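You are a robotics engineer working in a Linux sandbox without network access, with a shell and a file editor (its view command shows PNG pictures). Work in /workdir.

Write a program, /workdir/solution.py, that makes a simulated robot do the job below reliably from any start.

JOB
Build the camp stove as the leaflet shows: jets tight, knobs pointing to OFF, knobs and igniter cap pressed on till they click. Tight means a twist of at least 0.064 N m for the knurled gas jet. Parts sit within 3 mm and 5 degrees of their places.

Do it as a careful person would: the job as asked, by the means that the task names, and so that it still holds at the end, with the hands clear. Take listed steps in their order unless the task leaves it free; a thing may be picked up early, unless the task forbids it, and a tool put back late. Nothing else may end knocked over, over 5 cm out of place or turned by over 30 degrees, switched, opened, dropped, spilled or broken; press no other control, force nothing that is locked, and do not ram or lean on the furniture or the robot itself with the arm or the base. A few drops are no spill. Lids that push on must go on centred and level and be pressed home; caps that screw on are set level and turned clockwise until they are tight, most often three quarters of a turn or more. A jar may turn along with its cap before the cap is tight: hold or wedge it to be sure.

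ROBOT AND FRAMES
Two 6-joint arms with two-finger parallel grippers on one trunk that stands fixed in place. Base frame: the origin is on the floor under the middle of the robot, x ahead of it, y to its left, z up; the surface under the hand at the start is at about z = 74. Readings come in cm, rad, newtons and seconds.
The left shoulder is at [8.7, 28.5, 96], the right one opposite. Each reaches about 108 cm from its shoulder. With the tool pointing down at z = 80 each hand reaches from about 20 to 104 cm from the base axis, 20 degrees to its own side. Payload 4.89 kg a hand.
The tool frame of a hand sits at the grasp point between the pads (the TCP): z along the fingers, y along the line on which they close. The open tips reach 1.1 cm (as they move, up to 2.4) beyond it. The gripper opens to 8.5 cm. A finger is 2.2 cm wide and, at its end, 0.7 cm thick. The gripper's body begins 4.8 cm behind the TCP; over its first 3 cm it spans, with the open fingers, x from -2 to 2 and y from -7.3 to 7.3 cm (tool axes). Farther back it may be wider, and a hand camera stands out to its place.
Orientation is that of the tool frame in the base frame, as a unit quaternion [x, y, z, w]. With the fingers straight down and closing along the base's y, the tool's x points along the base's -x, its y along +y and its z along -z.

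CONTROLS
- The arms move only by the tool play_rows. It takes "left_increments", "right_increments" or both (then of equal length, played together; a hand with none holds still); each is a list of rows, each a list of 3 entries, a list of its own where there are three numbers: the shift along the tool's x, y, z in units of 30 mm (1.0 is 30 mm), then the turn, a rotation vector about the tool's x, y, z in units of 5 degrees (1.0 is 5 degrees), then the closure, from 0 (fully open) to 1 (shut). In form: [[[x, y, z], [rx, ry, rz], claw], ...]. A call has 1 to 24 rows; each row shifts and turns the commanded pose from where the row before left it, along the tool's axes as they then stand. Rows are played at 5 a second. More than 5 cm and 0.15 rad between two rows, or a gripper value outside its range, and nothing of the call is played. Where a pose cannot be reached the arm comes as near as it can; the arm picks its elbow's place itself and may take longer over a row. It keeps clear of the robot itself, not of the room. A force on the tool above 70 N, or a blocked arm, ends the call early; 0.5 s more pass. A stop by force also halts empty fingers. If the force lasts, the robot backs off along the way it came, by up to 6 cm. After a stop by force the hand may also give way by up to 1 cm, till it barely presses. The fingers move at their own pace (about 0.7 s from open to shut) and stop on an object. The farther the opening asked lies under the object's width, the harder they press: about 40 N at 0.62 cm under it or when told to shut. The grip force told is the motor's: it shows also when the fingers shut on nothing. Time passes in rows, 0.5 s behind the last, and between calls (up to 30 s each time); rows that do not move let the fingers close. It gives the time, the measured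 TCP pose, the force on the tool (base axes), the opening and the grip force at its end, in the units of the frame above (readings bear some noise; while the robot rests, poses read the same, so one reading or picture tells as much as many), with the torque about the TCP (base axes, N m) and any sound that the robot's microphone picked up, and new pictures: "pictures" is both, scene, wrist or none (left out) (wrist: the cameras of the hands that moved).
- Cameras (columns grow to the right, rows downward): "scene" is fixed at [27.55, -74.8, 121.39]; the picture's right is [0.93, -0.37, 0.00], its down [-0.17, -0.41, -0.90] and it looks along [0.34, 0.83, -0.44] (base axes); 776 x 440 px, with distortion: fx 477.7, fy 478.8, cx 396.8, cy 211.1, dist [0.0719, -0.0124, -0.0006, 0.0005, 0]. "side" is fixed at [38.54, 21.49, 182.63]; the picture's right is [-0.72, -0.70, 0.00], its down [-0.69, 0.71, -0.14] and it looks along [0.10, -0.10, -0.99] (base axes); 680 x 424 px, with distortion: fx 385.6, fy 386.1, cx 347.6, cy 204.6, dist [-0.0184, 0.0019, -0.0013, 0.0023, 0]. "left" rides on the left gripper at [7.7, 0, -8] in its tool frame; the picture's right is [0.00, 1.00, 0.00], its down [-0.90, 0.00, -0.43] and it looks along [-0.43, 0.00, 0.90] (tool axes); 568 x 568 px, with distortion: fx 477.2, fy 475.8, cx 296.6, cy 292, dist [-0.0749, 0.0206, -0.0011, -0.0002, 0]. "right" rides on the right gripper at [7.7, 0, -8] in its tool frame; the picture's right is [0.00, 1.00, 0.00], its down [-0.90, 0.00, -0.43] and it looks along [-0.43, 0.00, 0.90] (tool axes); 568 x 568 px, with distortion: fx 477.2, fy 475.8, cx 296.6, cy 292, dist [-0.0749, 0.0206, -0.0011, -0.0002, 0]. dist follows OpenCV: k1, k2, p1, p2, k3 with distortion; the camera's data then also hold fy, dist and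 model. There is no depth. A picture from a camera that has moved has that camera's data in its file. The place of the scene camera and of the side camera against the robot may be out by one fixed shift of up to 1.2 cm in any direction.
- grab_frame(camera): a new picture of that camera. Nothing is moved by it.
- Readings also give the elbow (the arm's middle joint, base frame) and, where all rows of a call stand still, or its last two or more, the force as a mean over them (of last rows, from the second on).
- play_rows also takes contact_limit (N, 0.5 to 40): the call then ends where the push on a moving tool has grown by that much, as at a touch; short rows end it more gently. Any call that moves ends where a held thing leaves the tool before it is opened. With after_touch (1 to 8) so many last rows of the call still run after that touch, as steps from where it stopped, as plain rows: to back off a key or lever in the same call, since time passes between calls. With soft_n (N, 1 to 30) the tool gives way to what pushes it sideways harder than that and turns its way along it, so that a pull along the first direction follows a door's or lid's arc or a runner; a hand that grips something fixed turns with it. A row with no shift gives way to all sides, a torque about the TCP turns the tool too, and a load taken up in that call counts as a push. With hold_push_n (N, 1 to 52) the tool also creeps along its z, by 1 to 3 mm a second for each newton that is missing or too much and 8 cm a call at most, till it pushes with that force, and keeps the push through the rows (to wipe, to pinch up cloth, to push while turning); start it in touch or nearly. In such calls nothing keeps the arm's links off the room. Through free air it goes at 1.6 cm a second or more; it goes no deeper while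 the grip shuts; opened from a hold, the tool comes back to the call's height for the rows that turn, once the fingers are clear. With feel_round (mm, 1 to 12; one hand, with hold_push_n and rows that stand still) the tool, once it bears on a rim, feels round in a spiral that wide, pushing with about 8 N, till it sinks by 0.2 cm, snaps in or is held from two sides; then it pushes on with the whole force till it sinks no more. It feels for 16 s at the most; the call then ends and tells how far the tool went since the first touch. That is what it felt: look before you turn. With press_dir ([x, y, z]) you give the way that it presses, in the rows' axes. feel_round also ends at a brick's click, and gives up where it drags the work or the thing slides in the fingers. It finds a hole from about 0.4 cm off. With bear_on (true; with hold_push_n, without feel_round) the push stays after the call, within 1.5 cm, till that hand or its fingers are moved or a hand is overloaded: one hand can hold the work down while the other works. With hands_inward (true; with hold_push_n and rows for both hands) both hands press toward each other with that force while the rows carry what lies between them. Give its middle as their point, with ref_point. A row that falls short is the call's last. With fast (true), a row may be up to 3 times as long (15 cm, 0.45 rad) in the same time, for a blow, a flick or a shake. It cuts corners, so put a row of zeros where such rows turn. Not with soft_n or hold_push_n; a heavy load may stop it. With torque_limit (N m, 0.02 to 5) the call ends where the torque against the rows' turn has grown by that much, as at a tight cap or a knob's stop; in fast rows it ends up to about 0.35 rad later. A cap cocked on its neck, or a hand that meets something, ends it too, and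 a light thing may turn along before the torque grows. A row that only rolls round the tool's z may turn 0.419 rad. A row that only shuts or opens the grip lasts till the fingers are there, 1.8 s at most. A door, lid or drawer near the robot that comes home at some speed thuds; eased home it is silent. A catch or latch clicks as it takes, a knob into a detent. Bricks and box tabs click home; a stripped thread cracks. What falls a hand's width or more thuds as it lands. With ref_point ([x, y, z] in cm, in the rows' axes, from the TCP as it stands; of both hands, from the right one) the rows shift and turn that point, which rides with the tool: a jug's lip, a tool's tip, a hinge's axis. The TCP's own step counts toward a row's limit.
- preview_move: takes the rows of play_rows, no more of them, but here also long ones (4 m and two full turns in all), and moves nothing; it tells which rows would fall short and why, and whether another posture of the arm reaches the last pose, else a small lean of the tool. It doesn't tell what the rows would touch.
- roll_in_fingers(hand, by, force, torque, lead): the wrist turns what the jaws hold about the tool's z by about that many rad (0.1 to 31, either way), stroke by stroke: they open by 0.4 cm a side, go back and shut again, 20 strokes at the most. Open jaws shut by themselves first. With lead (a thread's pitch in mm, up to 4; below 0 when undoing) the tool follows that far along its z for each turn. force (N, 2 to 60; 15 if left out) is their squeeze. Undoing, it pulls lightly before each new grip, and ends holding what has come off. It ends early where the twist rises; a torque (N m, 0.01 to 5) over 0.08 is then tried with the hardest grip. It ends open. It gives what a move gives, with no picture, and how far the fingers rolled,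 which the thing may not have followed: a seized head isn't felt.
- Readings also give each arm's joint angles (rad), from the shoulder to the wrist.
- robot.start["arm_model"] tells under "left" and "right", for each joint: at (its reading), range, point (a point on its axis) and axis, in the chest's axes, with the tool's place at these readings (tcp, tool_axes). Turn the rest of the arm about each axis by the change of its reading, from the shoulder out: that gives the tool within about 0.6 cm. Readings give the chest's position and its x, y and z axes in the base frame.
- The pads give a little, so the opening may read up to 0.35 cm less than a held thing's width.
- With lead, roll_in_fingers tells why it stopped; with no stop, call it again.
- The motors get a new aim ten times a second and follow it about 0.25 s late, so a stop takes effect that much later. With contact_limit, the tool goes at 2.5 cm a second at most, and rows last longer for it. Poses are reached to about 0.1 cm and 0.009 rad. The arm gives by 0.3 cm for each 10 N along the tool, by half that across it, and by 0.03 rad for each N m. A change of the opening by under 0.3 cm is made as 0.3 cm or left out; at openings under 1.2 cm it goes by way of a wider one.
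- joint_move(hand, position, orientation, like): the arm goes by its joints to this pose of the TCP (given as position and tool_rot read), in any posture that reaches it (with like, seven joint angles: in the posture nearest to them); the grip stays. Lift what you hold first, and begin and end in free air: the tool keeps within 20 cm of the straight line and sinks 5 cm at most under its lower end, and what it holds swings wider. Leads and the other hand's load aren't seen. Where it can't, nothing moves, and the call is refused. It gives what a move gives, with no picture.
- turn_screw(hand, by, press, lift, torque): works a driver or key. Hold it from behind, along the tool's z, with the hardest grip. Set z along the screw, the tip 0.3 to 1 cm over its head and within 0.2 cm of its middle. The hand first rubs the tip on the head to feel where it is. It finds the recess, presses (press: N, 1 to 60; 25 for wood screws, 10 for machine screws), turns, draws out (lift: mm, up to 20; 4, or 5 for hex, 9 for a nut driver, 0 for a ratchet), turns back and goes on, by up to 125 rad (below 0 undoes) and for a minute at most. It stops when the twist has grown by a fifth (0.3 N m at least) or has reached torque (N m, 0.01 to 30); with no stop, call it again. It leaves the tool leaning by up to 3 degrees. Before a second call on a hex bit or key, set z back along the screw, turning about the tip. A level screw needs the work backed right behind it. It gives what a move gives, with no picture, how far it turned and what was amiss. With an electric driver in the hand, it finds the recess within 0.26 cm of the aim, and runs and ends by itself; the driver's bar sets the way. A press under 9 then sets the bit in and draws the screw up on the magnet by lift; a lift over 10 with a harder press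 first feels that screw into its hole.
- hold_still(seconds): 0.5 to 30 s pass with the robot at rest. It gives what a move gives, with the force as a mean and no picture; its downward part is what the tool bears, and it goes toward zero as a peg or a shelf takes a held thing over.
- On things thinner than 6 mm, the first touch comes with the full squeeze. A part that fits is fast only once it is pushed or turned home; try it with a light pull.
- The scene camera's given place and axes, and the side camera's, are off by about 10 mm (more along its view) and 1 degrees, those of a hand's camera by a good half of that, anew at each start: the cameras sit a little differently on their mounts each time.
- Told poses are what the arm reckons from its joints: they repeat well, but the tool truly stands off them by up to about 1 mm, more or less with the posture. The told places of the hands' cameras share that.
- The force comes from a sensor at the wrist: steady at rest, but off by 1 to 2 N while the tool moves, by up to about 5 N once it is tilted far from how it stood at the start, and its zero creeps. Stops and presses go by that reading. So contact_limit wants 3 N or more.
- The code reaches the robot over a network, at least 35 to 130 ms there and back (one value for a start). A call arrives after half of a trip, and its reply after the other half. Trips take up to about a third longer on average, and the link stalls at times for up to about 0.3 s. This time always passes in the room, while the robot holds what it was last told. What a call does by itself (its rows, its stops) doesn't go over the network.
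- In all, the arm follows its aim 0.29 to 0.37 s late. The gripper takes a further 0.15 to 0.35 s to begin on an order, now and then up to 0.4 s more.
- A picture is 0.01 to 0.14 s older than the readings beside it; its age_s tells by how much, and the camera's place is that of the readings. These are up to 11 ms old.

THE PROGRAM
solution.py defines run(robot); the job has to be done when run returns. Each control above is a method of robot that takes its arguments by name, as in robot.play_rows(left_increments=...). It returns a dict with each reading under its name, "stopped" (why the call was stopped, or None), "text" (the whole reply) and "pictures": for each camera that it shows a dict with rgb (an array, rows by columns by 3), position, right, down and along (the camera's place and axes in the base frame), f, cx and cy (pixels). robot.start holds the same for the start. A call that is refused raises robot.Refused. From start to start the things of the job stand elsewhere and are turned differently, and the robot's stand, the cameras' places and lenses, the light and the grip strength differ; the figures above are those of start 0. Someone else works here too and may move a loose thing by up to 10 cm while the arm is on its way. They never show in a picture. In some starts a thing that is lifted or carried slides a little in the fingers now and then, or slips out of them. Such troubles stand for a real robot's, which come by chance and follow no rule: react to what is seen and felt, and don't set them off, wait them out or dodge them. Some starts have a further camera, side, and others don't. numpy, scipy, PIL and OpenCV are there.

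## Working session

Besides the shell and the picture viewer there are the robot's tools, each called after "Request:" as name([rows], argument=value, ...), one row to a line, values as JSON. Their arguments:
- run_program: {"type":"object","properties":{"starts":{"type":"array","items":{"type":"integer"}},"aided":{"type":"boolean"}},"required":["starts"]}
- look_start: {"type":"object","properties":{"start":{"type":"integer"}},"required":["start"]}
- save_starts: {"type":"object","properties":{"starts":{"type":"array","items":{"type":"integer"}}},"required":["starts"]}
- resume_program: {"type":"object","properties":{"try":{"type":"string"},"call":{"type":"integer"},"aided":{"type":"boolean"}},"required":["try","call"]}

Start 0 reads:
clock: 0.0
left_position: [63.32, 39.59, 109.13]
left_tool_rot: [0.0, 1.0, 0.0, 0.0]
left_ft_force: [0.0, 0.0, 0.0]
left_moment: [0.0, 0.0, 0.0]
left_gripper_width: 8.51
left_gripper_force: 0.1
left_joint angles: [-0.194, 0.162, 0.0, 1.527, 1.688, 1.571, -0.194]
left_elbow: [12.91, 42.61, 137.89]
right_position: [64.57, -16.32, 101.92]
right_tool_rot: [0.0, 1.0, 0.0, 0.0]
right_ft_force: [0.0, 0.0, 0.0]
right_moment: [0.0, 0.0, 0.0]
right_gripper_width: 8.51
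right_gripper_force: 0.0
right_joint angles: [0.202, 0.351, 0.0, 1.473, 1.822, 1.571, 0.202]
right_elbow: [20.2, -38.41, 135.9]
chest position: [-0.01, 0.0, 96.0]
chest axes: [[1.0, 0.0, 0.0], [0.0, 1.0, 0.0], [0.0, 0.0, 1.0]]
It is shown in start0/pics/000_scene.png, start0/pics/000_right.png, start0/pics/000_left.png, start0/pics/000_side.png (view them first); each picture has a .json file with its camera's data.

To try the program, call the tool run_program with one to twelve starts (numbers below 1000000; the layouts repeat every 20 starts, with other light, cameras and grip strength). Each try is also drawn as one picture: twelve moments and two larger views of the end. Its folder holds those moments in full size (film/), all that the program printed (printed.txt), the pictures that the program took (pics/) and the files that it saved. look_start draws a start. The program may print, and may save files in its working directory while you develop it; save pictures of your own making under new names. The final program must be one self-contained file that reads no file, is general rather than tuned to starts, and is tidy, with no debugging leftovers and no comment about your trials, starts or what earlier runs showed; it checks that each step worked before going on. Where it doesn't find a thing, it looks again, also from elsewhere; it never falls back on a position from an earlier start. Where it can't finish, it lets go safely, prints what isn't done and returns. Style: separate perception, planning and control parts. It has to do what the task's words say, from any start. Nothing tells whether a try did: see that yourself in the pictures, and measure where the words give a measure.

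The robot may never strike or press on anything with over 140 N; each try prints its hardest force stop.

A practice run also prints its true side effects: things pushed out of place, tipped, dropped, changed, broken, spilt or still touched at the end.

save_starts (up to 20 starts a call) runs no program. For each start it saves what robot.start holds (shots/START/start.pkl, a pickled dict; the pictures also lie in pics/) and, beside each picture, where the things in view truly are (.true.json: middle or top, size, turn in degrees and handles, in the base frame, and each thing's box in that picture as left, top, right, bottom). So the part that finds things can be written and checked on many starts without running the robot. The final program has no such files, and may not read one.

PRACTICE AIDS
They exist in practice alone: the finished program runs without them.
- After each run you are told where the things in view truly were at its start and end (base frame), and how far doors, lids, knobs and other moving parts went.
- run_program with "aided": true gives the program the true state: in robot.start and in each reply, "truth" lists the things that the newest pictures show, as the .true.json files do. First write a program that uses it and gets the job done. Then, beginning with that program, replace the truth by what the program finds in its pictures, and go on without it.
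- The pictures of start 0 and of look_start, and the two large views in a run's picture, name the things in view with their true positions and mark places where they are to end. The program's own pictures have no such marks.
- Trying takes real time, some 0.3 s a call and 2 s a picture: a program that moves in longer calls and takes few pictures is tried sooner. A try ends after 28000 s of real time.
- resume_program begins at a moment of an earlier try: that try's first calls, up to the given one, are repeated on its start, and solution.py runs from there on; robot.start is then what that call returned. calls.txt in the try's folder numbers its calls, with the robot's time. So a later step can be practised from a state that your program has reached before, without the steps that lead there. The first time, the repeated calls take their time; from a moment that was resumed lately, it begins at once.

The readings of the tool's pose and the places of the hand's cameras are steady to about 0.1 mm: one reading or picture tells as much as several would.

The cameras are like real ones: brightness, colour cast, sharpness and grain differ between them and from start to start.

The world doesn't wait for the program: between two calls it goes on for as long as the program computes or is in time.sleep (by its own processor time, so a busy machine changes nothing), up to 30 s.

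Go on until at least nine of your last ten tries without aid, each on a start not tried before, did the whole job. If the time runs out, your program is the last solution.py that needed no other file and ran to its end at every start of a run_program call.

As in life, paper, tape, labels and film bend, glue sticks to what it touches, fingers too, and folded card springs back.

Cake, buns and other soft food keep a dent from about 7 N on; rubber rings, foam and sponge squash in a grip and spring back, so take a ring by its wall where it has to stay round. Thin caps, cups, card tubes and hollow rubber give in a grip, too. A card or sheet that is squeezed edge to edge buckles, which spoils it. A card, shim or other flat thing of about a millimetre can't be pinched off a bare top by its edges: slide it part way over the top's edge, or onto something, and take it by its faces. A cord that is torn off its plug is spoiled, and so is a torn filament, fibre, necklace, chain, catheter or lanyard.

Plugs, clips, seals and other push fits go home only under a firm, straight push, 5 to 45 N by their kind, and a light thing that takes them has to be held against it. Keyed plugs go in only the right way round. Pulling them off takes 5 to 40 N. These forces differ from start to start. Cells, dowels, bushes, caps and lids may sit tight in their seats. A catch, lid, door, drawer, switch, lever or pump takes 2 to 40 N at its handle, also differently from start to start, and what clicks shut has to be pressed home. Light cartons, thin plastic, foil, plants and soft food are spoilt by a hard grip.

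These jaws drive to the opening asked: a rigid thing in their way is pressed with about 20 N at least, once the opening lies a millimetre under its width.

```bash
cd /workdir; ls -laR . | head -60; cat start0/pics/*.json | head -150; nproc; free -g
```

```text
.:
total 16
drwxr-xr-x  4 agent agent 4096 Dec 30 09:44 .
drwxr-xr-x 22 root  root  4096 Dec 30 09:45 ..
drwxr-xr-x  2 agent agent 4096 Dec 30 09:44 pics
drwxr-xr-x  3 agent agent 4096 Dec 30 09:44 start0

./pics:
total 8
drwxr-xr-x 2 agent agent 4096 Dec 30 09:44 .
drwxr-xr-x 4 agent agent 4096 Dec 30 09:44 ..

./start0:
total 12
drwxr-xr-x 3 agent agent 4096 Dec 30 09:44 .
drwxr-xr-x 4 agent agent 4096 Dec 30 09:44 ..
drwxr-xr-x 2 agent agent 4096 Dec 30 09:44 pics

./start0/pics:
total 1784
drwxr-xr-x 2 agent agent   4096 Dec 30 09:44 .
drwxr-xr-x 3 agent agent   4096 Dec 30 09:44 ..
-rw-r--r-- 1 agent agent    274 Jan  1  1970 000_left.json
-rw-r--r-- 1 agent agent 400930 Jan  1  1970 000_left.png
-rw-r--r-- 1 agent agent    271 Jan  1  1970 000_right.json
-rw-r--r-- 1 agent agent 450971 Jan  1  1970 000_right.png
-rw-r--r-- 1 agent agent    274 Jan  1  1970 000_scene.json
-rw-r--r-- 1 agent agent 500571 Jan  1  1970 000_scene.png
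-rw-r--r-- 1 agent agent    274 Jan  1  1970 000_side.json
-rw-r--r-- 1 agent agent 439324 Jan  1  1970 000_side.png
{"position": [55.61, 39.58, 117.2], "right": [-0.0006, 1.0, -0.0009], "down": [0.9025, 0.0009, 0.4308], "along": [0.4308, -0.0006, -0.9025], "f": 477.2, "cx": 296.6, "cy": 292.0, "fy": 475.8, "dist": [-0.0749, 0.0206, -0.0011, -0.0002, 0], "model": "radial", "age_s": 0.036}{"position": [56.91, -16.35, 109.85], "right": [-0.0011, 1.0, -0.0], "down": [0.9028, 0.001, 0.4302], "along": [0.4302, 0.0003, -0.9028], "f": 477.2, "cx": 296.6, "cy": 292.0, "fy": 475.8, "dist": [-0.0749, 0.0206, -0.0011, -0.0002, 0], "model": "radial", "age_s": 0.023}{"position": [27.55, -74.8, 121.39], "right": [0.9271, -0.3749, 0.0], "down": [-0.1662, -0.4109, -0.8964], "along": [0.3361, 0.831, -0.4432], "f": 477.7, "cx": 396.8, "cy": 211.1, "fy": 478.8, "dist": [0.0719, -0.0124, -0.0006, 0.0005, 0], "model": "radial", "age_s": 0.044}{"position": [38.54, 21.49, 182.63], "right": [-0.7189, -0.6951, 0.0], "down": [-0.6883, 0.712, -0.139], "along": [0.0966, -0.0999, -0.9903], "f": 385.6, "cx": 347.6, "cy": 204.6, "fy": 386.1, "dist": [-0.0184, 0.0019, -0.0013, 0.0023, 0], "model": "radial", "age_s": 0.059}2
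               total        used        free      shared  buff/cache   available
Mem:               3           0           3           0           0           3
Swap:              0           0           0
```

View /workdir/start0/pics/000_scene.png

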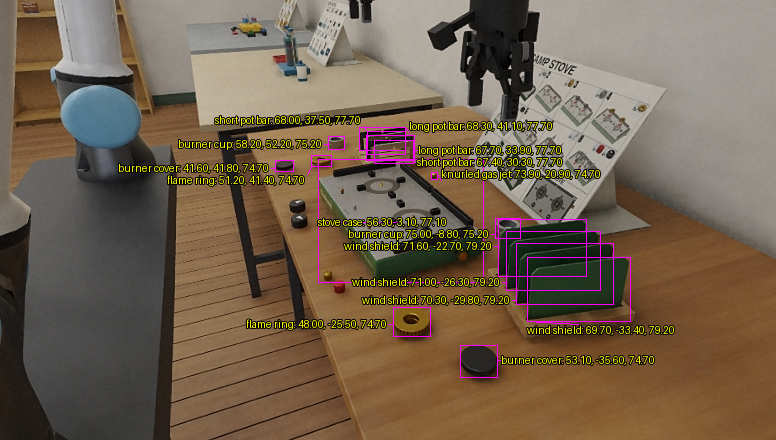

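View /workdir/start0/pics/000_right.png

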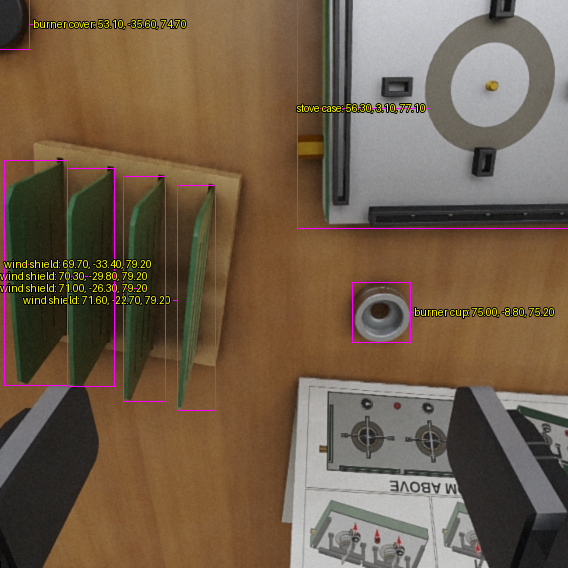

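View /workdir/start0/pics/000_left.png

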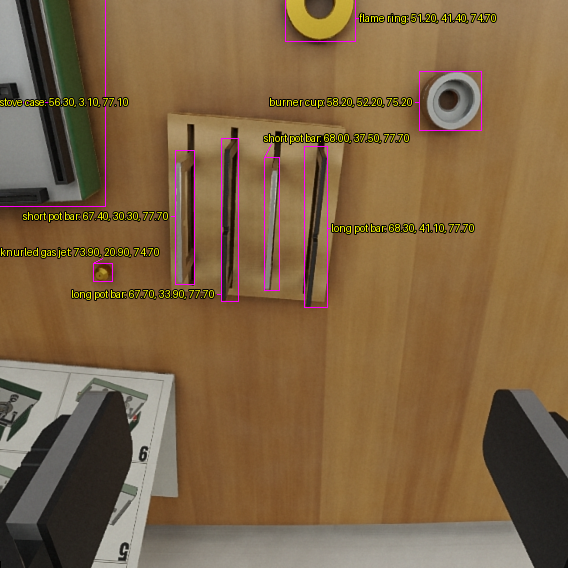

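View /workdir/start0/pics/000_side.png

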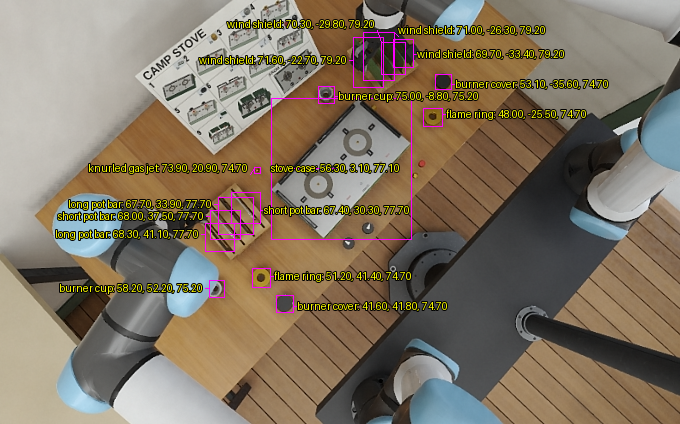

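Request:
save_starts(starts=[0,1,2,3,4,5,6,7,8,9,10,11,12,13,14,15,16,17,18,19])

```text
shots/0: start.pkl, pics/000_scene.true.json, pics/000_right.true.json, pics/000_left.true.json, pics/000_side.true.json
shots/1: start.pkl, pics/000_scene.true.json, pics/000_right.true.json, pics/000_left.true.json, pics/000_side.true.json
shots/2: start.pkl, pics/000_scene.true.json, pics/000_right.true.json, pics/000_left.true.json, pics/000_side.true.json
shots/3: start.pkl, pics/000_scene.true.json, pics/000_right.true.json, pics/000_left.true.json, pics/000_side.true.json
shots/4: start.pkl, pics/000_scene.true.json, pics/000_right.true.json, pics/000_left.true.json, pics/000_side.true.json
shots/5: start.pkl, pics/000_scene.true.json, pics/000_right.true.json, pics/000_left.true.json, pics/000_side.true.json
shots/6: start.pkl, pics/000_scene.true.json, pics/000_right.true.json, pics/000_left.true.json, pics/000_side.true.json
shots/7: start.pkl, pics/000_scene.true.json, pics/000_right.true.json, pics/000_left.true.json, pics/000_side.true.json
shots/8: start.pkl, pics/000_scene.true.json, pics/000_right.true.json, pics/000_left.true.json, pics/000_side.true.json
shots/9: start.pkl, pics/000_scene.true.json, pics/000_right.true.json, pics/000_left.true.json, pics/000_side.true.json
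shots/10: start.pkl, pics/000_scene.true.json, pics/000_right.true.json, pics/000_left.true.json, pics/000_side.true.json
shots/11: start.pkl, pics/000_scene.true.json, pics/000_right.true.json, pics/000_left.true.json, pics/000_side.true.json
shots/12: start.pkl, pics/000_scene.true.json, pics/000_right.true.json, pics/000_left.true.json, pics/000_side.true.json
shots/13: start.pkl, pics/000_scene.true.json, pics/000_right.true.json, pics/000_left.true.json, pics/000_side.true.json
shots/14: start.pkl, pics/000_scene.true.json, pics/000_right.true.json, pics/000_left.true.json, pics/000_side.true.json
shots/15: start.pkl, pics/000_scene.true.json, pics/000_right.true.json, pics/000_left.true.json, pics/000_side.true.json
shots/16: start.pkl, pics/000_scene.true.json, pics/000_right.true.json, pics/000_left.true.json, pics/000_side.true.json
shots/17: start.pkl, pics/000_scene.true.json, pics/000_right.true.json, pics/000_left.true.json, pics/000_side.true.json
shots/18: start.pkl, pics/000_scene.true.json, pics/000_right.true.json, pics/000_left.true.json, pics/000_side.true.json
shots/19: start.pkl, pics/000_scene.true.json, pics/000_right.true.json, pics/000_left.true.json, pics/000_side.true.json
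```

```bash
cd /workdir; ls shots/0 shots/0/pics; for c in scene side left right; do echo == $c; cat shots/0/pics/000_$c.true.json; echo; done; python3 -c "
import pickle
d=pickle.load(open('shots/0/start.pkl','rb'))
for k,v in d.items():
    if k=='pictures':
        for c,p in v.items(): print(c,{a:(b if a!='rgb' else b.shape) for a,b in p.items()})
    else: print(k,v)
"
```

```text
shots/0:
pics
start.pkl

shots/0/pics:
000_left.json
000_left.png
000_left.true.json
000_right.json
000_right.png
000_right.true.json
000_scene.json
000_scene.png
000_scene.true.json
000_side.json
000_side.png
000_side.true.json
== scene
{"time_s": 0.0, "things": [{"name": "stove case", "centre": [56.3, 3.1, 77.1], "size": [37.8, 20.0, 6.2], "yaw": -89.0, "tilt": 0, "foot_top_z": [74.0, 80.2], "box": [318, 159, 483, 282]}, {"name": "wind shield", "centre": [71.6, -22.7, 79.2], "size": [14.0, 0.3, 9.5], "yaw": -10.0, "tilt": 3, "foot_top_z": [74.5, 84.0], "box": [498, 219, 586, 276]}, {"name": "wind shield", "centre": [71.0, -26.3, 79.2], "size": [14.0, 0.3, 9.5], "yaw": -10.0, "tilt": 3, "foot_top_z": [74.5, 84.0], "box": [506, 231, 600, 290]}, {"name": "wind shield", "centre": [70.3, -29.8, 79.2], "size": [14.0, 0.3, 9.5], "yaw": -10.0, "tilt": 3, "foot_top_z": [74.5, 84.0], "box": [516, 243, 613, 304]}, {"name": "wind shield", "centre": [69.7, -33.4, 79.2], "size": [14.0, 0.3, 9.5], "yaw": -10.0, "tilt": 3, "foot_top_z": [74.5, 84.0], "box": [527, 257, 630, 321]}, {"name": "long pot bar", "centre": [68.3, 41.1, 77.7], "size": [12.6, 0.4, 6.4], "yaw": -5.0, "tilt": 0, "foot_top_z": [74.5, 80.9], "box": [359, 127, 405, 150]}, {"name": "short pot bar", "centre": [68.0, 37.5, 77.7], "size": [10.0, 0.4, 6.4], "yaw": -5.0, "tilt": 0, "foot_top_z": [74.5, 80.9], "box": [367, 131, 405, 154]},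 {"name": "burner cup", "centre": [58.2, 52.2, 75.2], "size": [4.4, 4.4, 2.4], "yaw": 85.0, "tilt": 0, "foot_top_z": [74.0, 76.4], "box": [328, 136, 344, 149]}, {"name": "flame ring", "centre": [51.2, 41.4, 74.7], "size": [5.2, 5.2, 1.5], "yaw": -26.0, "tilt": 0, "foot_top_z": [74.0, 75.5], "box": [311, 155, 331, 166]}, {"name": "burner cover", "centre": [41.6, 41.8, 74.7], "size": [4.6, 4.6, 1.5], "yaw": 158.0, "tilt": 0, "foot_top_z": [74.0, 75.5], "box": [275, 160, 293, 171]}, {"name": "long pot bar", "centre": [67.7, 33.9, 77.7], "size": [12.6, 0.4, 6.4], "yaw": -5.0, "tilt": 0, "foot_top_z": [74.5, 80.9], "box": [366, 135, 414, 160]}, {"name": "short pot bar", "centre": [67.4, 30.3, 77.7], "size": [10.0, 0.4, 6.4], "yaw": -5.0, "tilt": 0, "foot_top_z": [74.5, 80.9], "box": [374, 140, 413, 163]}, {"name": "burner cup", "centre": [75.0, -8.8, 75.2], "size": [4.4, 4.4, 2.4], "yaw": 162.0, "tilt": 0, "foot_top_z": [74.0, 76.4], "box": [495, 218, 520, 238]}, {"name": "flame ring", "centre": [48.0, -25.5, 74.7], "size": [5.2, 5.2, 1.5], "yaw": 8.0, "tilt": 0, "foot_top_z": [74.0, 75.5], "box": [393, 307, 430, 336]}, {"name": "burner cover", "centre": [53.1, -35.6, 74.7], "size": [4.6, 4.6, 1.5], "yaw": 3.0, "tilt": 0, "foot_top_z": [74.0, 75.5], "box": [460, 345, 497, 377]}, {"name": "knurled gas jet", "centre": [73.9, 20.9, 74.7], "size": [1.4, 1.4, 1.4], "yaw": -122.0, "tilt": 0, "foot_top_z": [74.0, 75.4], "box": [431, 172, 437, 179]}]}
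== side
{"time_s": 0.0, "things": [{"name": "stove case", "centre": [56.3, 3.1, 77.1], "size": [37.8, 20.0, 6.2], "yaw": -89.0, "tilt": 0, "foot_top_z": [74.0, 80.2], "box": [271, 98, 411, 239]}, {"name": "wind shield", "centre": [71.6, -22.7, 79.2], "size": [14.0, 0.3, 9.5], "yaw": -10.0, "tilt": 3, "foot_top_z": [74.5, 84.0], "box": [353, 37, 383, 87]}, {"name": "wind shield", "centre": [71.0, -26.3, 79.2], "size": [14.0, 0.3, 9.5], "yaw": -10.0, "tilt": 3, "foot_top_z": [74.5, 84.0], "box": [363, 32, 394, 80]}, {"name": "wind shield", "centre": [70.3, -29.8, 79.2], "size": [14.0, 0.3, 9.5], "yaw": -10.0, "tilt": 3, "foot_top_z": [74.5, 84.0], "box": [381, 42, 405, 74]}, {"name": "wind shield", "centre": [69.7, -33.4, 79.2], "size": [14.0, 0.3, 9.5], "yaw": -10.0, "tilt": 3, "foot_top_z": [74.5, 84.0], "box": [393, 39, 413, 67]}, {"name": "long pot bar", "centre": [68.3, 41.1, 77.7], "size": [12.6, 0.4, 6.4], "yaw": -5.0, "tilt": 0, "foot_top_z": [74.5, 80.9], "box": [205, 223, 234, 251]}, {"name": "short pot bar", "centre": [68.0, 37.5, 77.7], "size": [10.0, 0.4, 6.4], "yaw": -5.0, "tilt": 0, "foot_top_z": [74.5, 80.9], "box": [210, 210, 240, 239]}, {"name": "burner cup", "centre": [58.2, 52.2, 75.2], "size": [4.4, 4.4, 2.4], "yaw": 85.0, "tilt": 0, "foot_top_z": [74.0, 76.4], "box": [209, 280, 224, 297]}, {"name": "flame ring", "centre": [51.2, 41.4, 74.7], "size": [5.2, 5.2, 1.5], "yaw": -26.0, "tilt": 0, "foot_top_z": [74.0, 75.5], "box": [252, 268, 270, 287]}, {"name": "burner cover", "centre": [41.6, 41.8, 74.7], "size": [4.6, 4.6, 1.5], "yaw": 158.0, "tilt": 0, "foot_top_z": [74.0, 75.5], "box": [276, 295, 293, 312]}, {"name": "long pot bar", "centre": [67.7, 33.9, 77.7], "size": [12.6, 0.4, 6.4], "yaw": -5.0, "tilt": 0, "foot_top_z": [74.5, 80.9], "box": [218,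 197, 253, 234]}, {"name": "short pot bar", "centre": [67.4, 30.3, 77.7], "size": [10.0, 0.4, 6.4], "yaw": -5.0, "tilt": 0, "foot_top_z": [74.5, 80.9], "box": [231, 192, 260, 223]}, {"name": "burner cup", "centre": [75.0, -8.8, 75.2], "size": [4.4, 4.4, 2.4], "yaw": 162.0, "tilt": 0, "foot_top_z": [74.0, 76.4], "box": [318, 86, 334, 103]}, {"name": "flame ring", "centre": [48.0, -25.5, 74.7], "size": [5.2, 5.2, 1.5], "yaw": 8.0, "tilt": 0, "foot_top_z": [74.0, 75.5], "box": [423, 108, 442, 126]}, {"name": "burner cover", "centre": [53.1, -35.6, 74.7], "size": [4.6, 4.6, 1.5], "yaw": 3.0, "tilt": 0, "foot_top_z": [74.0, 75.5], "box": [435, 74, 451, 89]}, {"name": "knurled gas jet", "centre": [73.9, 20.9, 74.7], "size": [1.4, 1.4, 1.4], "yaw": -122.0, "tilt": 0, "foot_top_z": [74.0, 75.4], "box": [254, 167, 260, 173]}]}
== left
{"time_s": 0.0, "things": [{"name": "stove case", "centre": [56.3, 3.1, 77.1], "size": [37.8, 20.0, 6.2], "yaw": -89.0, "tilt": 0, "foot_top_z": [74.0, 80.2], "box": [-5, -7, 105, 206]}, {"name": "wind shield", "centre": [71.6, -22.7, 79.2], "size": [14.0, 0.3, 9.5], "yaw": -10.0, "tilt": 3, "foot_top_z": [74.5, 84.0]}, {"name": "wind shield", "centre": [71.0, -26.3, 79.2], "size": [14.0, 0.3, 9.5], "yaw": -10.0, "tilt": 3, "foot_top_z": [74.5, 84.0]}, {"name": "wind shield", "centre": [70.3, -29.8, 79.2], "size": [14.0, 0.3, 9.5], "yaw": -10.0, "tilt": 3, "foot_top_z": [74.5, 84.0]}, {"name": "wind shield", "centre": [69.7, -33.4, 79.2], "size": [14.0, 0.3, 9.5], "yaw": -10.0, "tilt": 3, "foot_top_z": [74.5, 84.0]}, {"name": "long pot bar", "centre": [68.3, 41.1, 77.7], "size": [12.6, 0.4, 6.4], "yaw": -5.0, "tilt": 0, "foot_top_z": [74.5, 80.9], "box": [304, 146, 327, 307]}, {"name": "short pot bar", "centre": [68.0, 37.5, 77.7], "size": [10.0, 0.4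, 6.4], "yaw": -5.0, "tilt": 0, "foot_top_z": [74.5, 80.9], "box": [264, 157, 279, 290]}, {"name": "burner cup", "centre": [58.2, 52.2, 75.2], "size": [4.4, 4.4, 2.4], "yaw": 85.0, "tilt": 0, "foot_top_z": [74.0, 76.4], "box": [419, 71, 481, 130]}, {"name": "flame ring", "centre": [51.2, 41.4, 74.7], "size": [5.2, 5.2, 1.5], "yaw": -26.0, "tilt": 0, "foot_top_z": [74.0, 75.5], "box": [285, -10, 355, 41]}, {"name": "burner cover", "centre": [41.6, 41.8, 74.7], "size": [4.6, 4.6, 1.5], "yaw": 158.0, "tilt": 0, "foot_top_z": [74.0, 75.5]}, {"name": "long pot bar", "centre": [67.7, 33.9, 77.7], "size": [12.6, 0.4, 6.4], "yaw": -5.0, "tilt": 0, "foot_top_z": [74.5, 80.9], "box": [221, 138, 238, 301]}, {"name": "short pot bar", "centre": [67.4, 30.3, 77.7], "size": [10.0, 0.4, 6.4], "yaw": -5.0, "tilt": 0, "foot_top_z": [74.5, 80.9], "box": [175, 150, 194, 284]}, {"name": "burner cup", "centre": [75.0, -8.8, 75.2], "size": [4.4, 4.4, 2.4], "yaw": 162.0, "tilt": 0, "foot_top_z": [74.0, 76.4]}, {"name": "flame ring", "centre": [48.0, -25.5, 74.7], "size": [5.2, 5.2, 1.5], "yaw": 8.0, "tilt": 0, "foot_top_z": [74.0, 75.5]}, {"name": "burner cover", "centre": [53.1, -35.6, 74.7], "size": [4.6, 4.6, 1.5], "yaw": 3.0, "tilt": 0, "foot_top_z": [74.0, 75.5]}, {"name": "knurled gas jet", "centre": [73.9, 20.9, 74.7], "size": [1.4, 1.4, 1.4], "yaw": -122.0, "tilt": 0, "foot_top_z": [74.0, 75.4], "box": [93, 263, 112, 281]}]}
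== right
{"time_s": 0.0, "things": [{"name": "stove case", "centre": [56.3, 3.1, 77.1], "size": [37.8, 20.0, 6.2], "yaw": -89.0, "tilt": 0, "foot_top_z": [74.0, 80.2], "box": [297, -10, 599, 228]}, {"name": "wind shield", "centre": [71.6, -22.7, 79.2], "size": [14.0, 0.3, 9.5], "yaw": -10.0, "tilt": 3, "foot_top_z": [74.5, 84.0], "box": [177, 185, 215, 410]}, {"name": "wind shield", "centre": [71.0, -26.3, 79.2], "size": [14.0, 0.3, 9.5], "yaw": -10.0, "tilt": 3, "foot_top_z": [74.5, 84.0], "box": [123, 176, 165, 401]}, {"name": "wind shield", "centre": [70.3, -29.8, 79.2], "size": [14.0, 0.3, 9.5], "yaw": -10.0, "tilt": 3, "foot_top_z": [74.5, 84.0], "box": [67, 168, 114, 386]}, {"name": "wind shield", "centre": [69.7, -33.4, 79.2], "size": [14.0, 0.3, 9.5], "yaw": -10.0, "tilt": 3, "foot_top_z": [74.5, 84.0], "box": [4, 160, 67, 385]}, {"name": "long pot bar", "centre": [68.3, 41.1, 77.7], "size": [12.6, 0.4, 6.4], "yaw": -5.0, "tilt": 0, "foot_top_z": [74.5, 80.9]}, {"name": "short pot bar", "centre": [68.0, 37.5, 77.7], "size": [10.0, 0.4, 6.4], "yaw": -5.0, "tilt": 0, "foot_top_z": [74.5, 80.9]}, {"name": "burner cup", "centre": [58.2, 52.2, 75.2], "size": [4.4, 4.4, 2.4], "yaw": 85.0, "tilt": 0, "foot_top_z": [74.0, 76.4]}, {"name": "flame ring", "centre": [51.2, 41.4, 74.7], "size": [5.2, 5.2, 1.5], "yaw": -26.0, "tilt": 0, "foot_top_z": [74.0, 75.5]}, {"name": "burner cover", "centre": [41.6, 41.8, 74.7], "size": [4.6, 4.6, 1.5], "yaw": 158.0, "tilt": 0, "foot_top_z": [74.0, 75.5]}, {"name": "long pot bar", "centre": [67.7, 33.9, 77.7], "size": [12.6, 0.4, 6.4], "yaw": -5.0, "tilt": 0, "foot_top_z": [74.5, 80.9]}, {"name": "short pot bar", "centre": [67.4, 30.3, 77.7], "size": [10.0, 0.4, 6.4], "yaw": -5.0, "tilt": 0, "foot_top_z": [74.5, 80.9]}, {"name": "burner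 cup", "centre": [75.0, -8.8, 75.2], "size": [4.4, 4.4, 2.4], "yaw": 162.0, "tilt": 0, "foot_top_z": [74.0, 76.4], "box": [352, 282, 410, 342]}, {"name": "flame ring", "centre": [48.0, -25.5, 74.7], "size": [5.2, 5.2, 1.5], "yaw": 8.0, "tilt": 0, "foot_top_z": [74.0, 75.5]}, {"name": "burner cover", "centre": [53.1, -35.6, 74.7], "size": [4.6, 4.6, 1.5], "yaw": 3.0, "tilt": 0, "foot_top_z": [74.0, 75.5], "box": [-2, -5, 29, 49]}, {"name": "knurled gas jet", "centre": [73.9, 20.9, 74.7], "size": [1.4, 1.4, 1.4], "yaw": -122.0, "tilt": 0, "foot_top_z": [74.0, 75.4]}]}
stopped None
text clock: 0.0
left_position: [63.32, 39.59, 109.13]
left_tool_rot: [0.0, 1.0, 0.0, 0.0]
left_ft_force: [0.0, 0.0, 0.0]
left_moment: [0.0, 0.0, 0.0]
left_gripper_width: 8.51
left_gripper_force: 0.1
left_joint angles: [-0.194, 0.162, 0.0, 1.527, 1.688, 1.571, -0.194]
left_elbow: [12.91, 42.61, 137.89]
right_position: [64.57, -16.32, 101.92]
right_tool_rot: [0.0, 1.0, 0.0, 0.0]
right_ft_force: [0.0, 0.0, 0.0]
right_moment: [0.0, 0.0, 0.0]
right_gripper_width: 8.51
right_gripper_force: 0.0
right_joint angles: [0.202, 0.351, 0.0, 1.473, 1.822, 1.571, 0.202]
right_elbow: [20.2, -38.41, 135.9]
chest position: [-0.01, 0.0, 96.0]
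chest axes: [[1.0, 0.0, 0.0], [0.0, 1.0, 0.0], [0.0, 0.0, 1.0]]
clock 0.0
left_position [63.32, 39.59, 109.13]
left_tool_rot [0.0, 1.0, 0.0, 0.0]
left_ft_force [0.0, 0.0, 0.0]
left_moment [0.0, 0.0, 0.0]
left_gripper_width 8.51
left_gripper_force 0.1
left_joint angles [-0.194, 0.162, 0.0, 1.527, 1.688, 1.571, -0.194]
left_elbow [12.91, 42.61, 137.89]
right_position [64.57, -16.32, 101.92]
right_tool_rot [0.0, 1.0, 0.0, 0.0]
right_ft_force [0.0, 0.0, 0.0]
right_moment [0.0, 0.0, 0.0]
right_gripper_width 8.51
right_gripper_force 0.0
right_joint angles [0.202, 0.351, 0.0, 1.473, 1.822, 1.571, 0.202]
right_elbow [20.2, -38.41, 135.9]
chest position [-0.01, 0.0, 96.0]
chest axes [[1.0, 0.0, 0.0], [0.0, 1.0, 0.0], [0.0, 0.0, 1.0]]
scene {'position': array([ 27.55, -74.8 , 121.39]), 'right': array([ 0.9271, -0.3749,  0.    ]), 'down': array([-0.1662, -0.4109, -0.8964]), 'along': array([ 0.3361,  0.831 , -0.4432]), 'f': 477.7, 'cx': 396.8, 'cy': 211.1, 'fy': 478.8, 'dist': array([ 0.0719, -0.0124, -0.0006,  0.0005,  0.    ]), 'model': 'radial', 'age_s': 0.044, 'rgb': (440, 776, 3)}
right {'position': array([ 56.91, -16.35, 109.85]), 'right': array([-0.0011,  1.    , -0.    ]), 'down': array([0.9028, 0.001 , 0.4302]), 'along': array([ 4.302e-01,  3.000e-04, -9.028e-01]), 'f': 477.2, 'cx': 296.6, 'cy': 292.0, 'fy': 475.8, 'dist': array([-0.0749,  0.0206, -0.0011, -0.0002,  0.    ]), 'model': 'radial', 'age_s': 0.023, 'rgb': (568, 568, 3)}
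left {'position': array([ 55.61,  39.58, 117.2 ]), 'right': array([-6.e-04,  1.e+00, -9.e-04]), 'down': array([9.025e-01, 9.000e-04, 4.308e-01]), 'along': array([ 4.308e-01, -6.000e-04, -9.025e-01]), 'f': 477.2, 'cx': 296.6, 'cy': 292.0, 'fy': 475.8, 'dist': array([-0.0749,  0.0206, -0.0011, -0.0002,  0.    ]), 'model': 'radial', 'age_s': 0.036, 'rgb': (568, 568, 3)}
side {'position': array([ 38.54,  21.49, 182.63]), 'right': array([-0.7189, -0.6951,  0.    ]), 'down': array([-0.6883,  0.712 , -0.139 ]), 'along': array([ 0.0966, -0.0999, -0.9903]), 'f': 385.6, 'cx': 347.6, 'cy': 204.6, 'fy': 386.1, 'dist': array([-0.0184,  0.0019, -0.0013,  0.0023,  0.    ]), 'model': 'radial', 'age_s': 0.059, 'rgb': (424, 680, 3)}
arm_model {'left': {'at': [-0.19373, 0.16197, 0.0, 1.52646, 1.68843, 1.5708, -0.19391], 'range': [[-2.96706, 2.96706], [-1.65806, 1.95477], [0.0, 0.0], [0.03491, 2.86234], [-1.15192, 4.76475], [-2.96706, 2.96706], [-3.05433, 3.05433]], 'point': [[6.0, 42.0, 0.0], [8.66, 28.46, 0.0], [8.66, 28.46, 0.0], [12.86, 42.63, 41.94], [51.06, 50.12, 37.34], [53.51, 37.66, 37.34], [63.32, 39.59, 27.34]], 'axis': [[0.0, 0.0, -1.0], [-0.1924, 0.9813, 0.0], [0.0, 0.0, 0.0], [-0.1924, 0.9813, 0.0], [0.1924, -0.9813, 0.0], [0.9813, 0.1924, -0.0002], [0.0002, 0.0, 1.0]], 'slides': [False, False, False, False, False, False, False], 'tcp': [63.32, 39.59, 13.13], 'tool_axes': [[-1.0, 0.0003, 0.0002], [0.0003, 1.0, 0.0], [-0.0002, 0.0, -1.0]]}, 'right': {'at': [0.20228, 0.35029, 0.0, 1.47271, 1.82265, 1.5701, 0.20193], 'range': [[-2.96706, 2.96706], [-1.65806, 1.95477], [0.0, 0.0], [0.03491, 2.86234], [-1.15192, 4.76475], [-2.96706, 2.96706], [-3.05433, 3.05433]], 'point': [[6.0, -42.0, 0.0], [3.23, -28.48, 0.0], [3.23, -28.48, 0.0], [20.15, -38.38, 39.92], [57.34, -30.76, 30.13],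 [54.79, -18.32, 30.13], [64.58, -16.3, 20.13]], 'axis': [[0.0, 0.0, 1.0], [-0.2008, 0.9796, 0.0], [0.0, 0.0, 0.0], [-0.2008, 0.9796, 0.0], [0.2008, -0.9796, 0.0], [-0.9796, -0.2008, 0.0005], [-0.0006, 0.0006, -1.0]], 'slides': [False, False, False, False, False, False, False], 'tcp': [64.57, -16.3, 5.92], 'tool_axes': [[-1.0, -0.0003, 0.0006], [-0.0003, 1.0, 0.0006], [-0.0006, 0.0006, -1.0]]}}
```

```bash
cd /workdir
python3 - <<'E'
import json,pickle,glob
for s in range(20):
    th={}
    for c in ['scene','side','left','right']:
        try: t=json.load(open(f'shots/{s}/pics/000_{c}.true.json'))['things']
        except: continue
        for x in t: th[(x['name'],tuple(x['centre']))]=x
    d=pickle.load(open(f'shots/{s}/start.pkl','rb'))
    print('==',s,list(d['pictures']),d['left_position'],d['right_position'],d['chest position'])
    print('  '+'; '.join(f"{k[0].replace('burner ','').replace('knurled gas ','').replace(' pot bar','').replace('wind ','')} {k[1][0]:.0f},{k[1][1]:.0f},{k[1][2]:.1f} y{v['yaw']:.0f}" for k,v in sorted(th.items())))
    if s<3: print(set((k[0],tuple(v['size'])) for k,v in th.items()))
E
```

```text
== 0 ['scene', 'right', 'left', 'side'] [63.32, 39.59, 109.13] [64.57, -16.32, 101.92] [-0.01, 0.0, 96.0]
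  cover 42,42,74.7 y158; cover 53,-36,74.7 y3; cup 58,52,75.2 y85; cup 75,-9,75.2 y162; flame ring 48,-26,74.7 y8; flame ring 51,41,74.7 y-26; jet 74,21,74.7 y-122; long 68,34,77.7 y-5; long 68,41,77.7 y-5; short 67,30,77.7 y-5; short 68,38,77.7 y-5; stove case 56,3,77.1 y-89; shield 70,-33,79.2 y-10; shield 70,-30,79.2 y-10; shield 71,-26,79.2 y-10; shield 72,-23,79.2 y-10
{('stove case', (37.8, 20.0, 6.2)), ('burner cup', (4.4, 4.4, 2.4)), ('wind shield', (14.0, 0.3, 9.5)), ('flame ring', (5.2, 5.2, 1.5)), ('long pot bar', (12.6, 0.4, 6.4)), ('short pot bar', (10.0, 0.4, 6.4)), ('burner cover', (4.6, 4.6, 1.5)), ('knurled gas jet', (1.4, 1.4, 1.4))}
== 1 ['scene', 'right', 'left', 'side'] [69.39, 26.98, 104.05] [63.7, -36.46, 104.74] [0.01, 0.01, 95.99]
  cover 54,-43,74.7 y-3; cover 64,42,74.7 y-64; cup 64,-35,75.2 y152; cup 79,44,75.2 y-5; flame ring 52,6,74.7 y-40; flame ring 62,-26,74.7 y73; jet 85,-0,74.7 y-50; long 77,35,77.7 y1; long 77,28,77.7 y1; short 77,24,77.7 y1; short 77,31,77.7 y1; stove case 68,0,77.1 y-88; shield 80,-39,79.2 y-11; shield 80,-35,79.2 y-11; shield 81,-32,79.2 y-11; shield 82,-28,79.2 y-11
{('stove case', (37.8, 20.0, 6.2)), ('burner cup', (4.4, 4.4, 2.4)), ('wind shield', (14.0, 0.3, 9.5)), ('flame ring', (5.2, 5.2, 1.5)), ('long pot bar', (12.6, 0.4, 6.4)), ('short pot bar', (10.0, 0.4, 6.4)), ('burner cover', (4.6, 4.6, 1.5)), ('knurled gas jet', (1.4, 1.4, 1.4))}
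== 2 ['scene', 'right', 'left', 'side'] [50.22, 25.01, 110.28] [56.28, -21.83, 109.41] [-0.01, 0.01, 96.0]
  cover 64,-32,74.7 y-50; cover 66,50,74.7 y-156; cup 63,21,75.2 y-161; cup 92,-36,75.2 y-70; flame ring 64,32,74.7 y57; flame ring 71,-20,74.7 y144; jet 72,38,74.7 y19; long 92,47,77.7 y15; long 94,40,77.7 y15; short 93,44,77.7 y15; short 95,37,77.7 y15; stove case 87,8,77.1 y-88; shield 85,-14,79.2 y2; shield 85,-18,79.2 y2; shield 85,-22,79.2 y2; shield 85,-25,79.2 y2
{('stove case', (37.8, 20.0, 6.2)), ('burner cup', (4.4, 4.4, 2.4)), ('wind shield', (14.0, 0.3, 9.5)), ('flame ring', (5.2, 5.2, 1.5)), ('long pot bar', (12.6, 0.4, 6.4)), ('short pot bar', (10.0, 0.4, 6.4)), ('burner cover', (4.6, 4.6, 1.5)), ('knurled gas jet', (1.4, 1.4, 1.4))}
== 3 ['scene', 'right', 'left', 'side'] [53.08, 17.99, 107.71] [51.73, -35.82, 103.43] [-0.01, -0.0, 95.99]
  cover 48,35,74.7 y154; cover 54,-40,74.7 y-12; cup 46,-21,75.2 y164; cup 80,-4,75.2 y-157; flame ring 47,-30,74.7 y61; flame ring 48,23,74.7 y174; jet 57,32,74.7 y-98; long 69,39,77.7 y8; long 70,32,77.7 y8; short 69,36,77.7 y8; short 70,28,77.7 y8; stove case 61,-0,77.1 y-88; shield 68,-29,79.2 y29; shield 70,-32,79.2 y29; shield 72,-35,79.2 y29; shield 73,-39,79.2 y29
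== 4 ['scene', 'right', 'left', 'side'] [51.78, 21.49, 106.38] [56.87, -17.88, 102.62] [-0.02, 0.01, 96.0]
  cover 66,-35,74.7 y-170; cover 94,51,74.7 y-174; cup 62,-19,75.2 y107; cup 71,50,75.2 y-23; flame ring 68,38,74.7 y53; flame ring 77,-42,74.7 y-50; jet 62,28,74.7 y169; long 84,40,77.7 y4; long 85,32,77.7 y4; short 85,36,77.7 y4; short 85,29,77.7 y4; stove case 81,5,77.1 y-82; shield 86,-21,79.2 y3; shield 86,-25,79.2 y3; shield 86,-28,79.2 y3; shield 87,-32,79.2 y3
== 5 ['scene', 'right', 'left', 'side'] [60.52, 30.15, 109.5] [53.05, -18.12, 108.41] [0.0, -0.01, 95.99]
  cover 41,-12,74.7 y-19; cover 53,34,74.7 y138; cup 50,-22,75.2 y-80; cup 53,45,75.2 y-180; flame ring 51,-32,74.7 y-163; flame ring 61,58,74.7 y136; jet 78,42,74.7 y80; long 66,44,77.7 y6; long 67,36,77.7 y6; short 66,40,77.7 y6; short 67,33,77.7 y6; stove case 59,9,77.1 y-89; shield 66,-26,79.2 y-12; shield 67,-23,79.2 y-12; shield 68,-19,79.2 y-12; shield 68,-16,79.2 y-12
== 6 ['scene', 'right', 'left', 'side'] [53.91, 15.29, 106.44] [63.18, -24.34, 104.81] [-0.01, -0.01, 96.0]
  cover 67,40,74.7 y-144; cover 68,-30,74.7 y-80; cup 72,24,75.2 y-136; cup 93,-6,75.2 y-168; flame ring 61,-20,74.7 y-161; flame ring 64,29,74.7 y91; jet 72,32,74.7 y140; long 85,37,77.7 y4; long 85,29,77.7 y4; short 85,33,77.7 y4; short 86,26,77.7 y4; stove case 78,-1,77.1 y-91; shield 93,-36,79.2 y-4; shield 93,-32,79.2 y-4; shield 93,-29,79.2 y-4; shield 93,-25,79.2 y-4
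== 7 ['scene', 'right', 'left', 'side'] [54.68, 12.47, 103.89] [56.64, -34.3, 104.04] [0.01, 0.01, 96.0]
  cover 46,29,74.7 y-5; cover 51,-30,74.7 y89; cup 50,-40,75.2 y11; cup 83,14,75.2 y-138; flame ring 48,-18,74.7 y-128; flame ring 58,31,74.7 y-98; jet 47,20,74.7 y-164; long 72,39,77.7 y14; long 74,32,77.7 y14; short 73,36,77.7 y14; short 75,29,77.7 y14; stove case 63,-1,77.1 y-90; shield 73,-28,79.2 y5; shield 74,-32,79.2 y5; shield 74,-35,79.2 y5; shield 74,-39,79.2 y5
== 8 ['scene', 'right', 'left', 'side'] [54.62, 12.68, 110.5] [69.85, -32.5, 101.8] [-0.01, 0.02, 96.01]
  cover 54,18,74.7 y-164; cover 57,-26,74.7 y61; cup 48,-38,75.2 y-20; cup 63,45,75.2 y-113; flame ring 47,38,74.7 y-178; flame ring 52,-11,74.7 y178; jet 60,30,74.7 y-139; long 71,36,77.7 y8; long 72,28,77.7 y8; short 72,32,77.7 y8; short 73,25,77.7 y8; stove case 70,0,77.1 y-87; shield 72,-27,79.2 y7; shield 73,-31,79.2 y7; shield 73,-34,79.2 y7; shield 74,-38,79.2 y7
== 9 ['scene', 'right', 'left', 'side'] [56.15, 24.91, 105.59] [63.35, -14.62, 102.74] [-0.01, -0.02, 96.01]
  cover 74,-28,74.7 y119; cover 99,44,74.7 y-63; cup 63,21,75.2 y-95; cup 64,-0,75.2 y174; flame ring 66,49,74.7 y-92; flame ring 67,-18,74.7 y-83; jet 57,29,74.7 y171; long 82,33,77.7 y-1; long 82,41,77.7 y-1; short 82,30,77.7 y-1; short 82,37,77.7 y-1; stove case 81,6,77.1 y-88; shield 90,-26,79.2 y0; shield 90,-23,79.2 y0; shield 90,-34,79.2 y0; shield 90,-30,79.2 y0
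== 10 ['scene', 'right', 'left', 'side'] [53.29, 17.3, 100.43] [67.95, -34.61, 107.74] [-0.02, -0.0, 96.0]
  cover 62,-36,74.7 y-54; cover 74,57,74.7 y129; cup 62,50,75.2 y92; cup 69,-24,75.2 y-72; flame ring 58,-17,74.7 y82; flame ring 70,38,74.7 y-38; jet 58,17,74.7 y22; long 84,48,77.7 y14; long 86,41,77.7 y14; short 85,45,77.7 y14; short 86,38,77.7 y14; stove case 73,9,77.1 y-90; shield 82,-28,79.2 y-19; shield 83,-25,79.2 y-19; shield 85,-22,79.2 y-19; shield 86,-18,79.2 y-19
== 11 ['scene', 'right', 'left', 'side'] [59.63, 36.09, 102.51] [53.6, -16.37, 110.16] [-0.02, -0.0, 95.99]
  cover 50,-31,74.7 y23; cover 84,29,74.7 y-67; cup 57,49,75.2 y-32; cup 57,-10,75.2 y-177; flame ring 52,29,74.7 y20; flame ring 59,-25,74.7 y-48; jet 59,54,74.7 y68; long 86,44,77.7 y0; long 86,51,77.7 y0; short 86,40,77.7 y0; short 86,47,77.7 y0; stove case 68,14,77.1 y-90; shield 74,-14,79.2 y5; shield 74,-18,79.2 y5; shield 75,-22,79.2 y5; shield 75,-25,79.2 y5
== 12 ['scene', 'right', 'left', 'side'] [56.88, 22.38, 104.94] [56.32, -25.25, 106.34] [0.02, -0.01, 96.01]
  cover 46,4,74.7 y-92; cover 55,42,74.7 y107; cup 57,-34,75.2 y-12; cup 57,33,75.2 y-96; flame ring 49,-33,74.7 y-69; flame ring 50,31,74.7 y180; jet 82,42,74.7 y92; long 70,40,77.7 y9; long 71,33,77.7 y9; short 70,37,77.7 y9; short 71,30,77.7 y9; stove case 63,3,77.1 y-90; shield 70,-20,79.2 y4; shield 70,-23,79.2 y4; shield 70,-27,79.2 y4; shield 71,-31,79.2 y4
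== 13 ['scene', 'right', 'left', 'side'] [67.68, 37.95, 102.91] [62.76, -20.81, 101.63] [-0.01, -0.01, 96.01]
  cover 41,18,74.7 y-90; cover 54,-28,74.7 y56; cup 44,44,75.2 y-66; cup 58,-15,75.2 y168; flame ring 42,-22,74.7 y-161; flame ring 50,55,74.7 y-89; jet 50,32,74.7 y-98; long 62,49,77.7 y3; long 63,42,77.7 y3; short 62,46,77.7 y3; short 63,38,77.7 y3; stove case 58,9,77.1 y-90; shield 70,-27,79.2 y-2; shield 70,-23,79.2 y-2; shield 70,-20,79.2 y-2; shield 70,-16,79.2 y-2
== 14 ['scene', 'right', 'left', 'side'] [56.08, 43.82, 106.65] [55.24, -9.45, 109.1] [0.0, 0.01, 95.99]
  cover 60,55,74.7 y106; cover 62,-12,74.7 y69; cup 49,-27,75.2 y-35; cup 82,57,75.2 y-3; flame ring 52,41,74.7 y109; flame ring 60,-21,74.7 y77; jet 55,13,74.7 y-132; long 74,42,77.7 y-5; long 75,49,77.7 y-5; short 74,39,77.7 y-5; short 74,46,77.7 y-5; stove case 70,15,77.1 y-92; shield 76,-9,79.2 y7; shield 76,-12,79.2 y7; shield 76,-16,79.2 y7; shield 77,-19,79.2 y7
== 15 ['scene', 'right', 'left', 'side'] [67.32, 38.7, 104.24] [55.43, -8.29, 106.05] [-0.02, 0.01, 96.0]
  cover 48,54,74.7 y159; cover 61,-32,74.7 y137; cup 47,16,75.2 y114; cup 66,57,75.2 y27; flame ring 44,37,74.7 y-75; flame ring 45,-11,74.7 y-109; jet 45,25,74.7 y-56; long 63,43,77.7 y0; long 63,50,77.7 y0; short 63,39,77.7 y0; short 63,46,77.7 y0; stove case 65,14,77.1 y102; shield 63,-10,79.2 y5; shield 63,-14,79.2 y5; shield 64,-18,79.2 y5; shield 64,-21,79.2 y5
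== 16 ['scene', 'right', 'left', 'side'] [61.53, 16.22, 102.83] [65.66, -30.73, 100.04] [-0.01, 0.01, 95.99]
  cover 56,5,74.7 y84; cover 67,-52,74.7 y-131; cup 58,-24,75.2 y-29; cup 63,38,75.2 y49; flame ring 59,-49,74.7 y132; flame ring 82,43,74.7 y34; jet 65,22,74.7 y28; long 81,21,77.7 y-4; long 81,28,77.7 y-4; short 81,17,77.7 y-4; short 81,24,77.7 y-4; stove case 73,-6,77.1 y-90; shield 77,-29,79.2 y5; shield 77,-32,79.2 y5; shield 78,-36,79.2 y5; shield 78,-40,79.2 y5
== 17 ['scene', 'right', 'left', 'side'] [57.14, 38.78, 110.4] [54.93, -11.01, 100.32] [0.01, -0.0, 95.99]
  cover 47,50,74.7 y-52; cover 68,-35,74.7 y151; cup 47,40,75.2 y-89; cup 55,-25,75.2 y103; flame ring 46,8,74.7 y129; flame ring 57,48,74.7 y161; jet 47,34,74.7 y132; long 73,42,77.7 y-14; long 75,49,77.7 y-14; short 72,39,77.7 y-14; short 74,46,77.7 y-14; stove case 62,9,77.1 y-92; shield 72,-25,79.2 y0; shield 72,-22,79.2 y0; shield 72,-18,79.2 y0; shield 72,-14,79.2 y0
== 18 ['scene', 'right', 'left', 'side'] [53.61, 16.43, 107.36] [65.6, -44.88, 110.26] [0.01, -0.02, 95.99]
  cover 43,-36,74.7 y-46; cover 56,40,74.7 y39; cup 41,9,75.2 y-106; cup 52,-43,75.2 y73; flame ring 43,41,74.7 y-92; flame ring 54,-31,74.7 y147; jet 51,24,74.7 y46; long 67,21,77.7 y-4; long 68,28,77.7 y-4; short 67,18,77.7 y-4; short 67,25,77.7 y-4; stove case 58,-6,77.1 y-90; shield 69,-40,79.2 y-4; shield 69,-36,79.2 y-4; shield 69,-32,79.2 y-4; shield 69,-29,79.2 y-4
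== 19 ['scene', 'right', 'left', 'side'] [59.09, 23.19, 101.5] [58.3, -17.25, 101.01] [-0.01, 0.0, 96.0]
  cover 56,-23,74.7 y-180; cover 60,43,74.7 y-33; cup 60,-36,75.2 y-82; cup 81,58,75.2 y1; flame ring 57,32,74.7 y133; flame ring 83,-34,74.7 y-31; jet 60,15,74.7 y-146; long 78,36,77.7 y-4; long 78,43,77.7 y-4; short 78,32,77.7 y-4; short 78,40,77.7 y-4; stove case 73,9,77.1 y-89; shield 75,-26,79.2 y-2; shield 76,-22,79.2 y-2; shield 76,-19,79.2 y-2; shield 76,-15,79.2 y-2
```

```bash
cd /workdir; python3 - <<'E'
import pickle,numpy as np,cv2
ims=[]
for s in range(12):
    d=pickle.load(open(f'shots/{s}/start.pkl','rb'))
    im=d['pictures']['scene']['rgb']
    ims.append(cv2.resize(im,(560,320)))
    print(s,im.shape,d['pictures']['scene']['position'], d['pictures'].get('side',{}).get('position'), d['pictures']['left']['rgb'].shape,d['pictures']['left']['f'])
g=np.vstack([np.hstack(ims[i:i+3]) for i in range(0,12,3)])
cv2.imwrite('/tmp/g.png',g[...,::-1])
E
```

```text
0 (440, 776, 3) [ 27.55 -74.8  121.39] [ 38.54  21.49 182.63] (568, 568, 3) 477.2
1 (440, 776, 3) [ -2.24  66.99 128.72] [ 66.19  -4.41 188.94] (568, 568, 3) 477.2
2 (440, 776, 3) [ 35.71 -77.35 113.65] [ 51.94   0.46 184.77] (568, 568, 3) 477.2
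3 (440, 776, 3) [ 14.35 -77.75 116.78] [ 28.68 -20.11 176.82] (568, 568, 3) 477.2
4 (440, 776, 3) [ 48.66  98.17 114.57] [ 50.89  20.54 189.01] (568, 568, 3) 477.2
5 (440, 776, 3) [ 27.1    7.47 187.47] [ 86.05   5.13 221.26] (568, 568, 3) 477.2
6 (440, 776, 3) [ 37.23  76.38 126.99] [ 49.47 -28.83 175.45] (568, 568, 3) 477.2
7 (440, 776, 3) [  4.19 -73.66 123.21] [ 38.02 -14.27 185.03] (568, 568, 3) 477.2
8 (440, 776, 3) [ 26.08 -84.7  108.44] [ 20.54 -11.36 179.54] (568, 568, 3) 477.2
9 (440, 776, 3) [ 21.43 -71.72 121.1 ] [ 48.64  20.66 187.92] (568, 568, 3) 477.2
10 (440, 776, 3) [ 15.9   85.25 115.73] [ 52.23   1.87 187.35] (568, 568, 3) 477.2
11 (440, 776, 3) [  5.05 -59.63 116.33] [ 45.01   1.1  184.76] (568, 568, 3) 477.2
```

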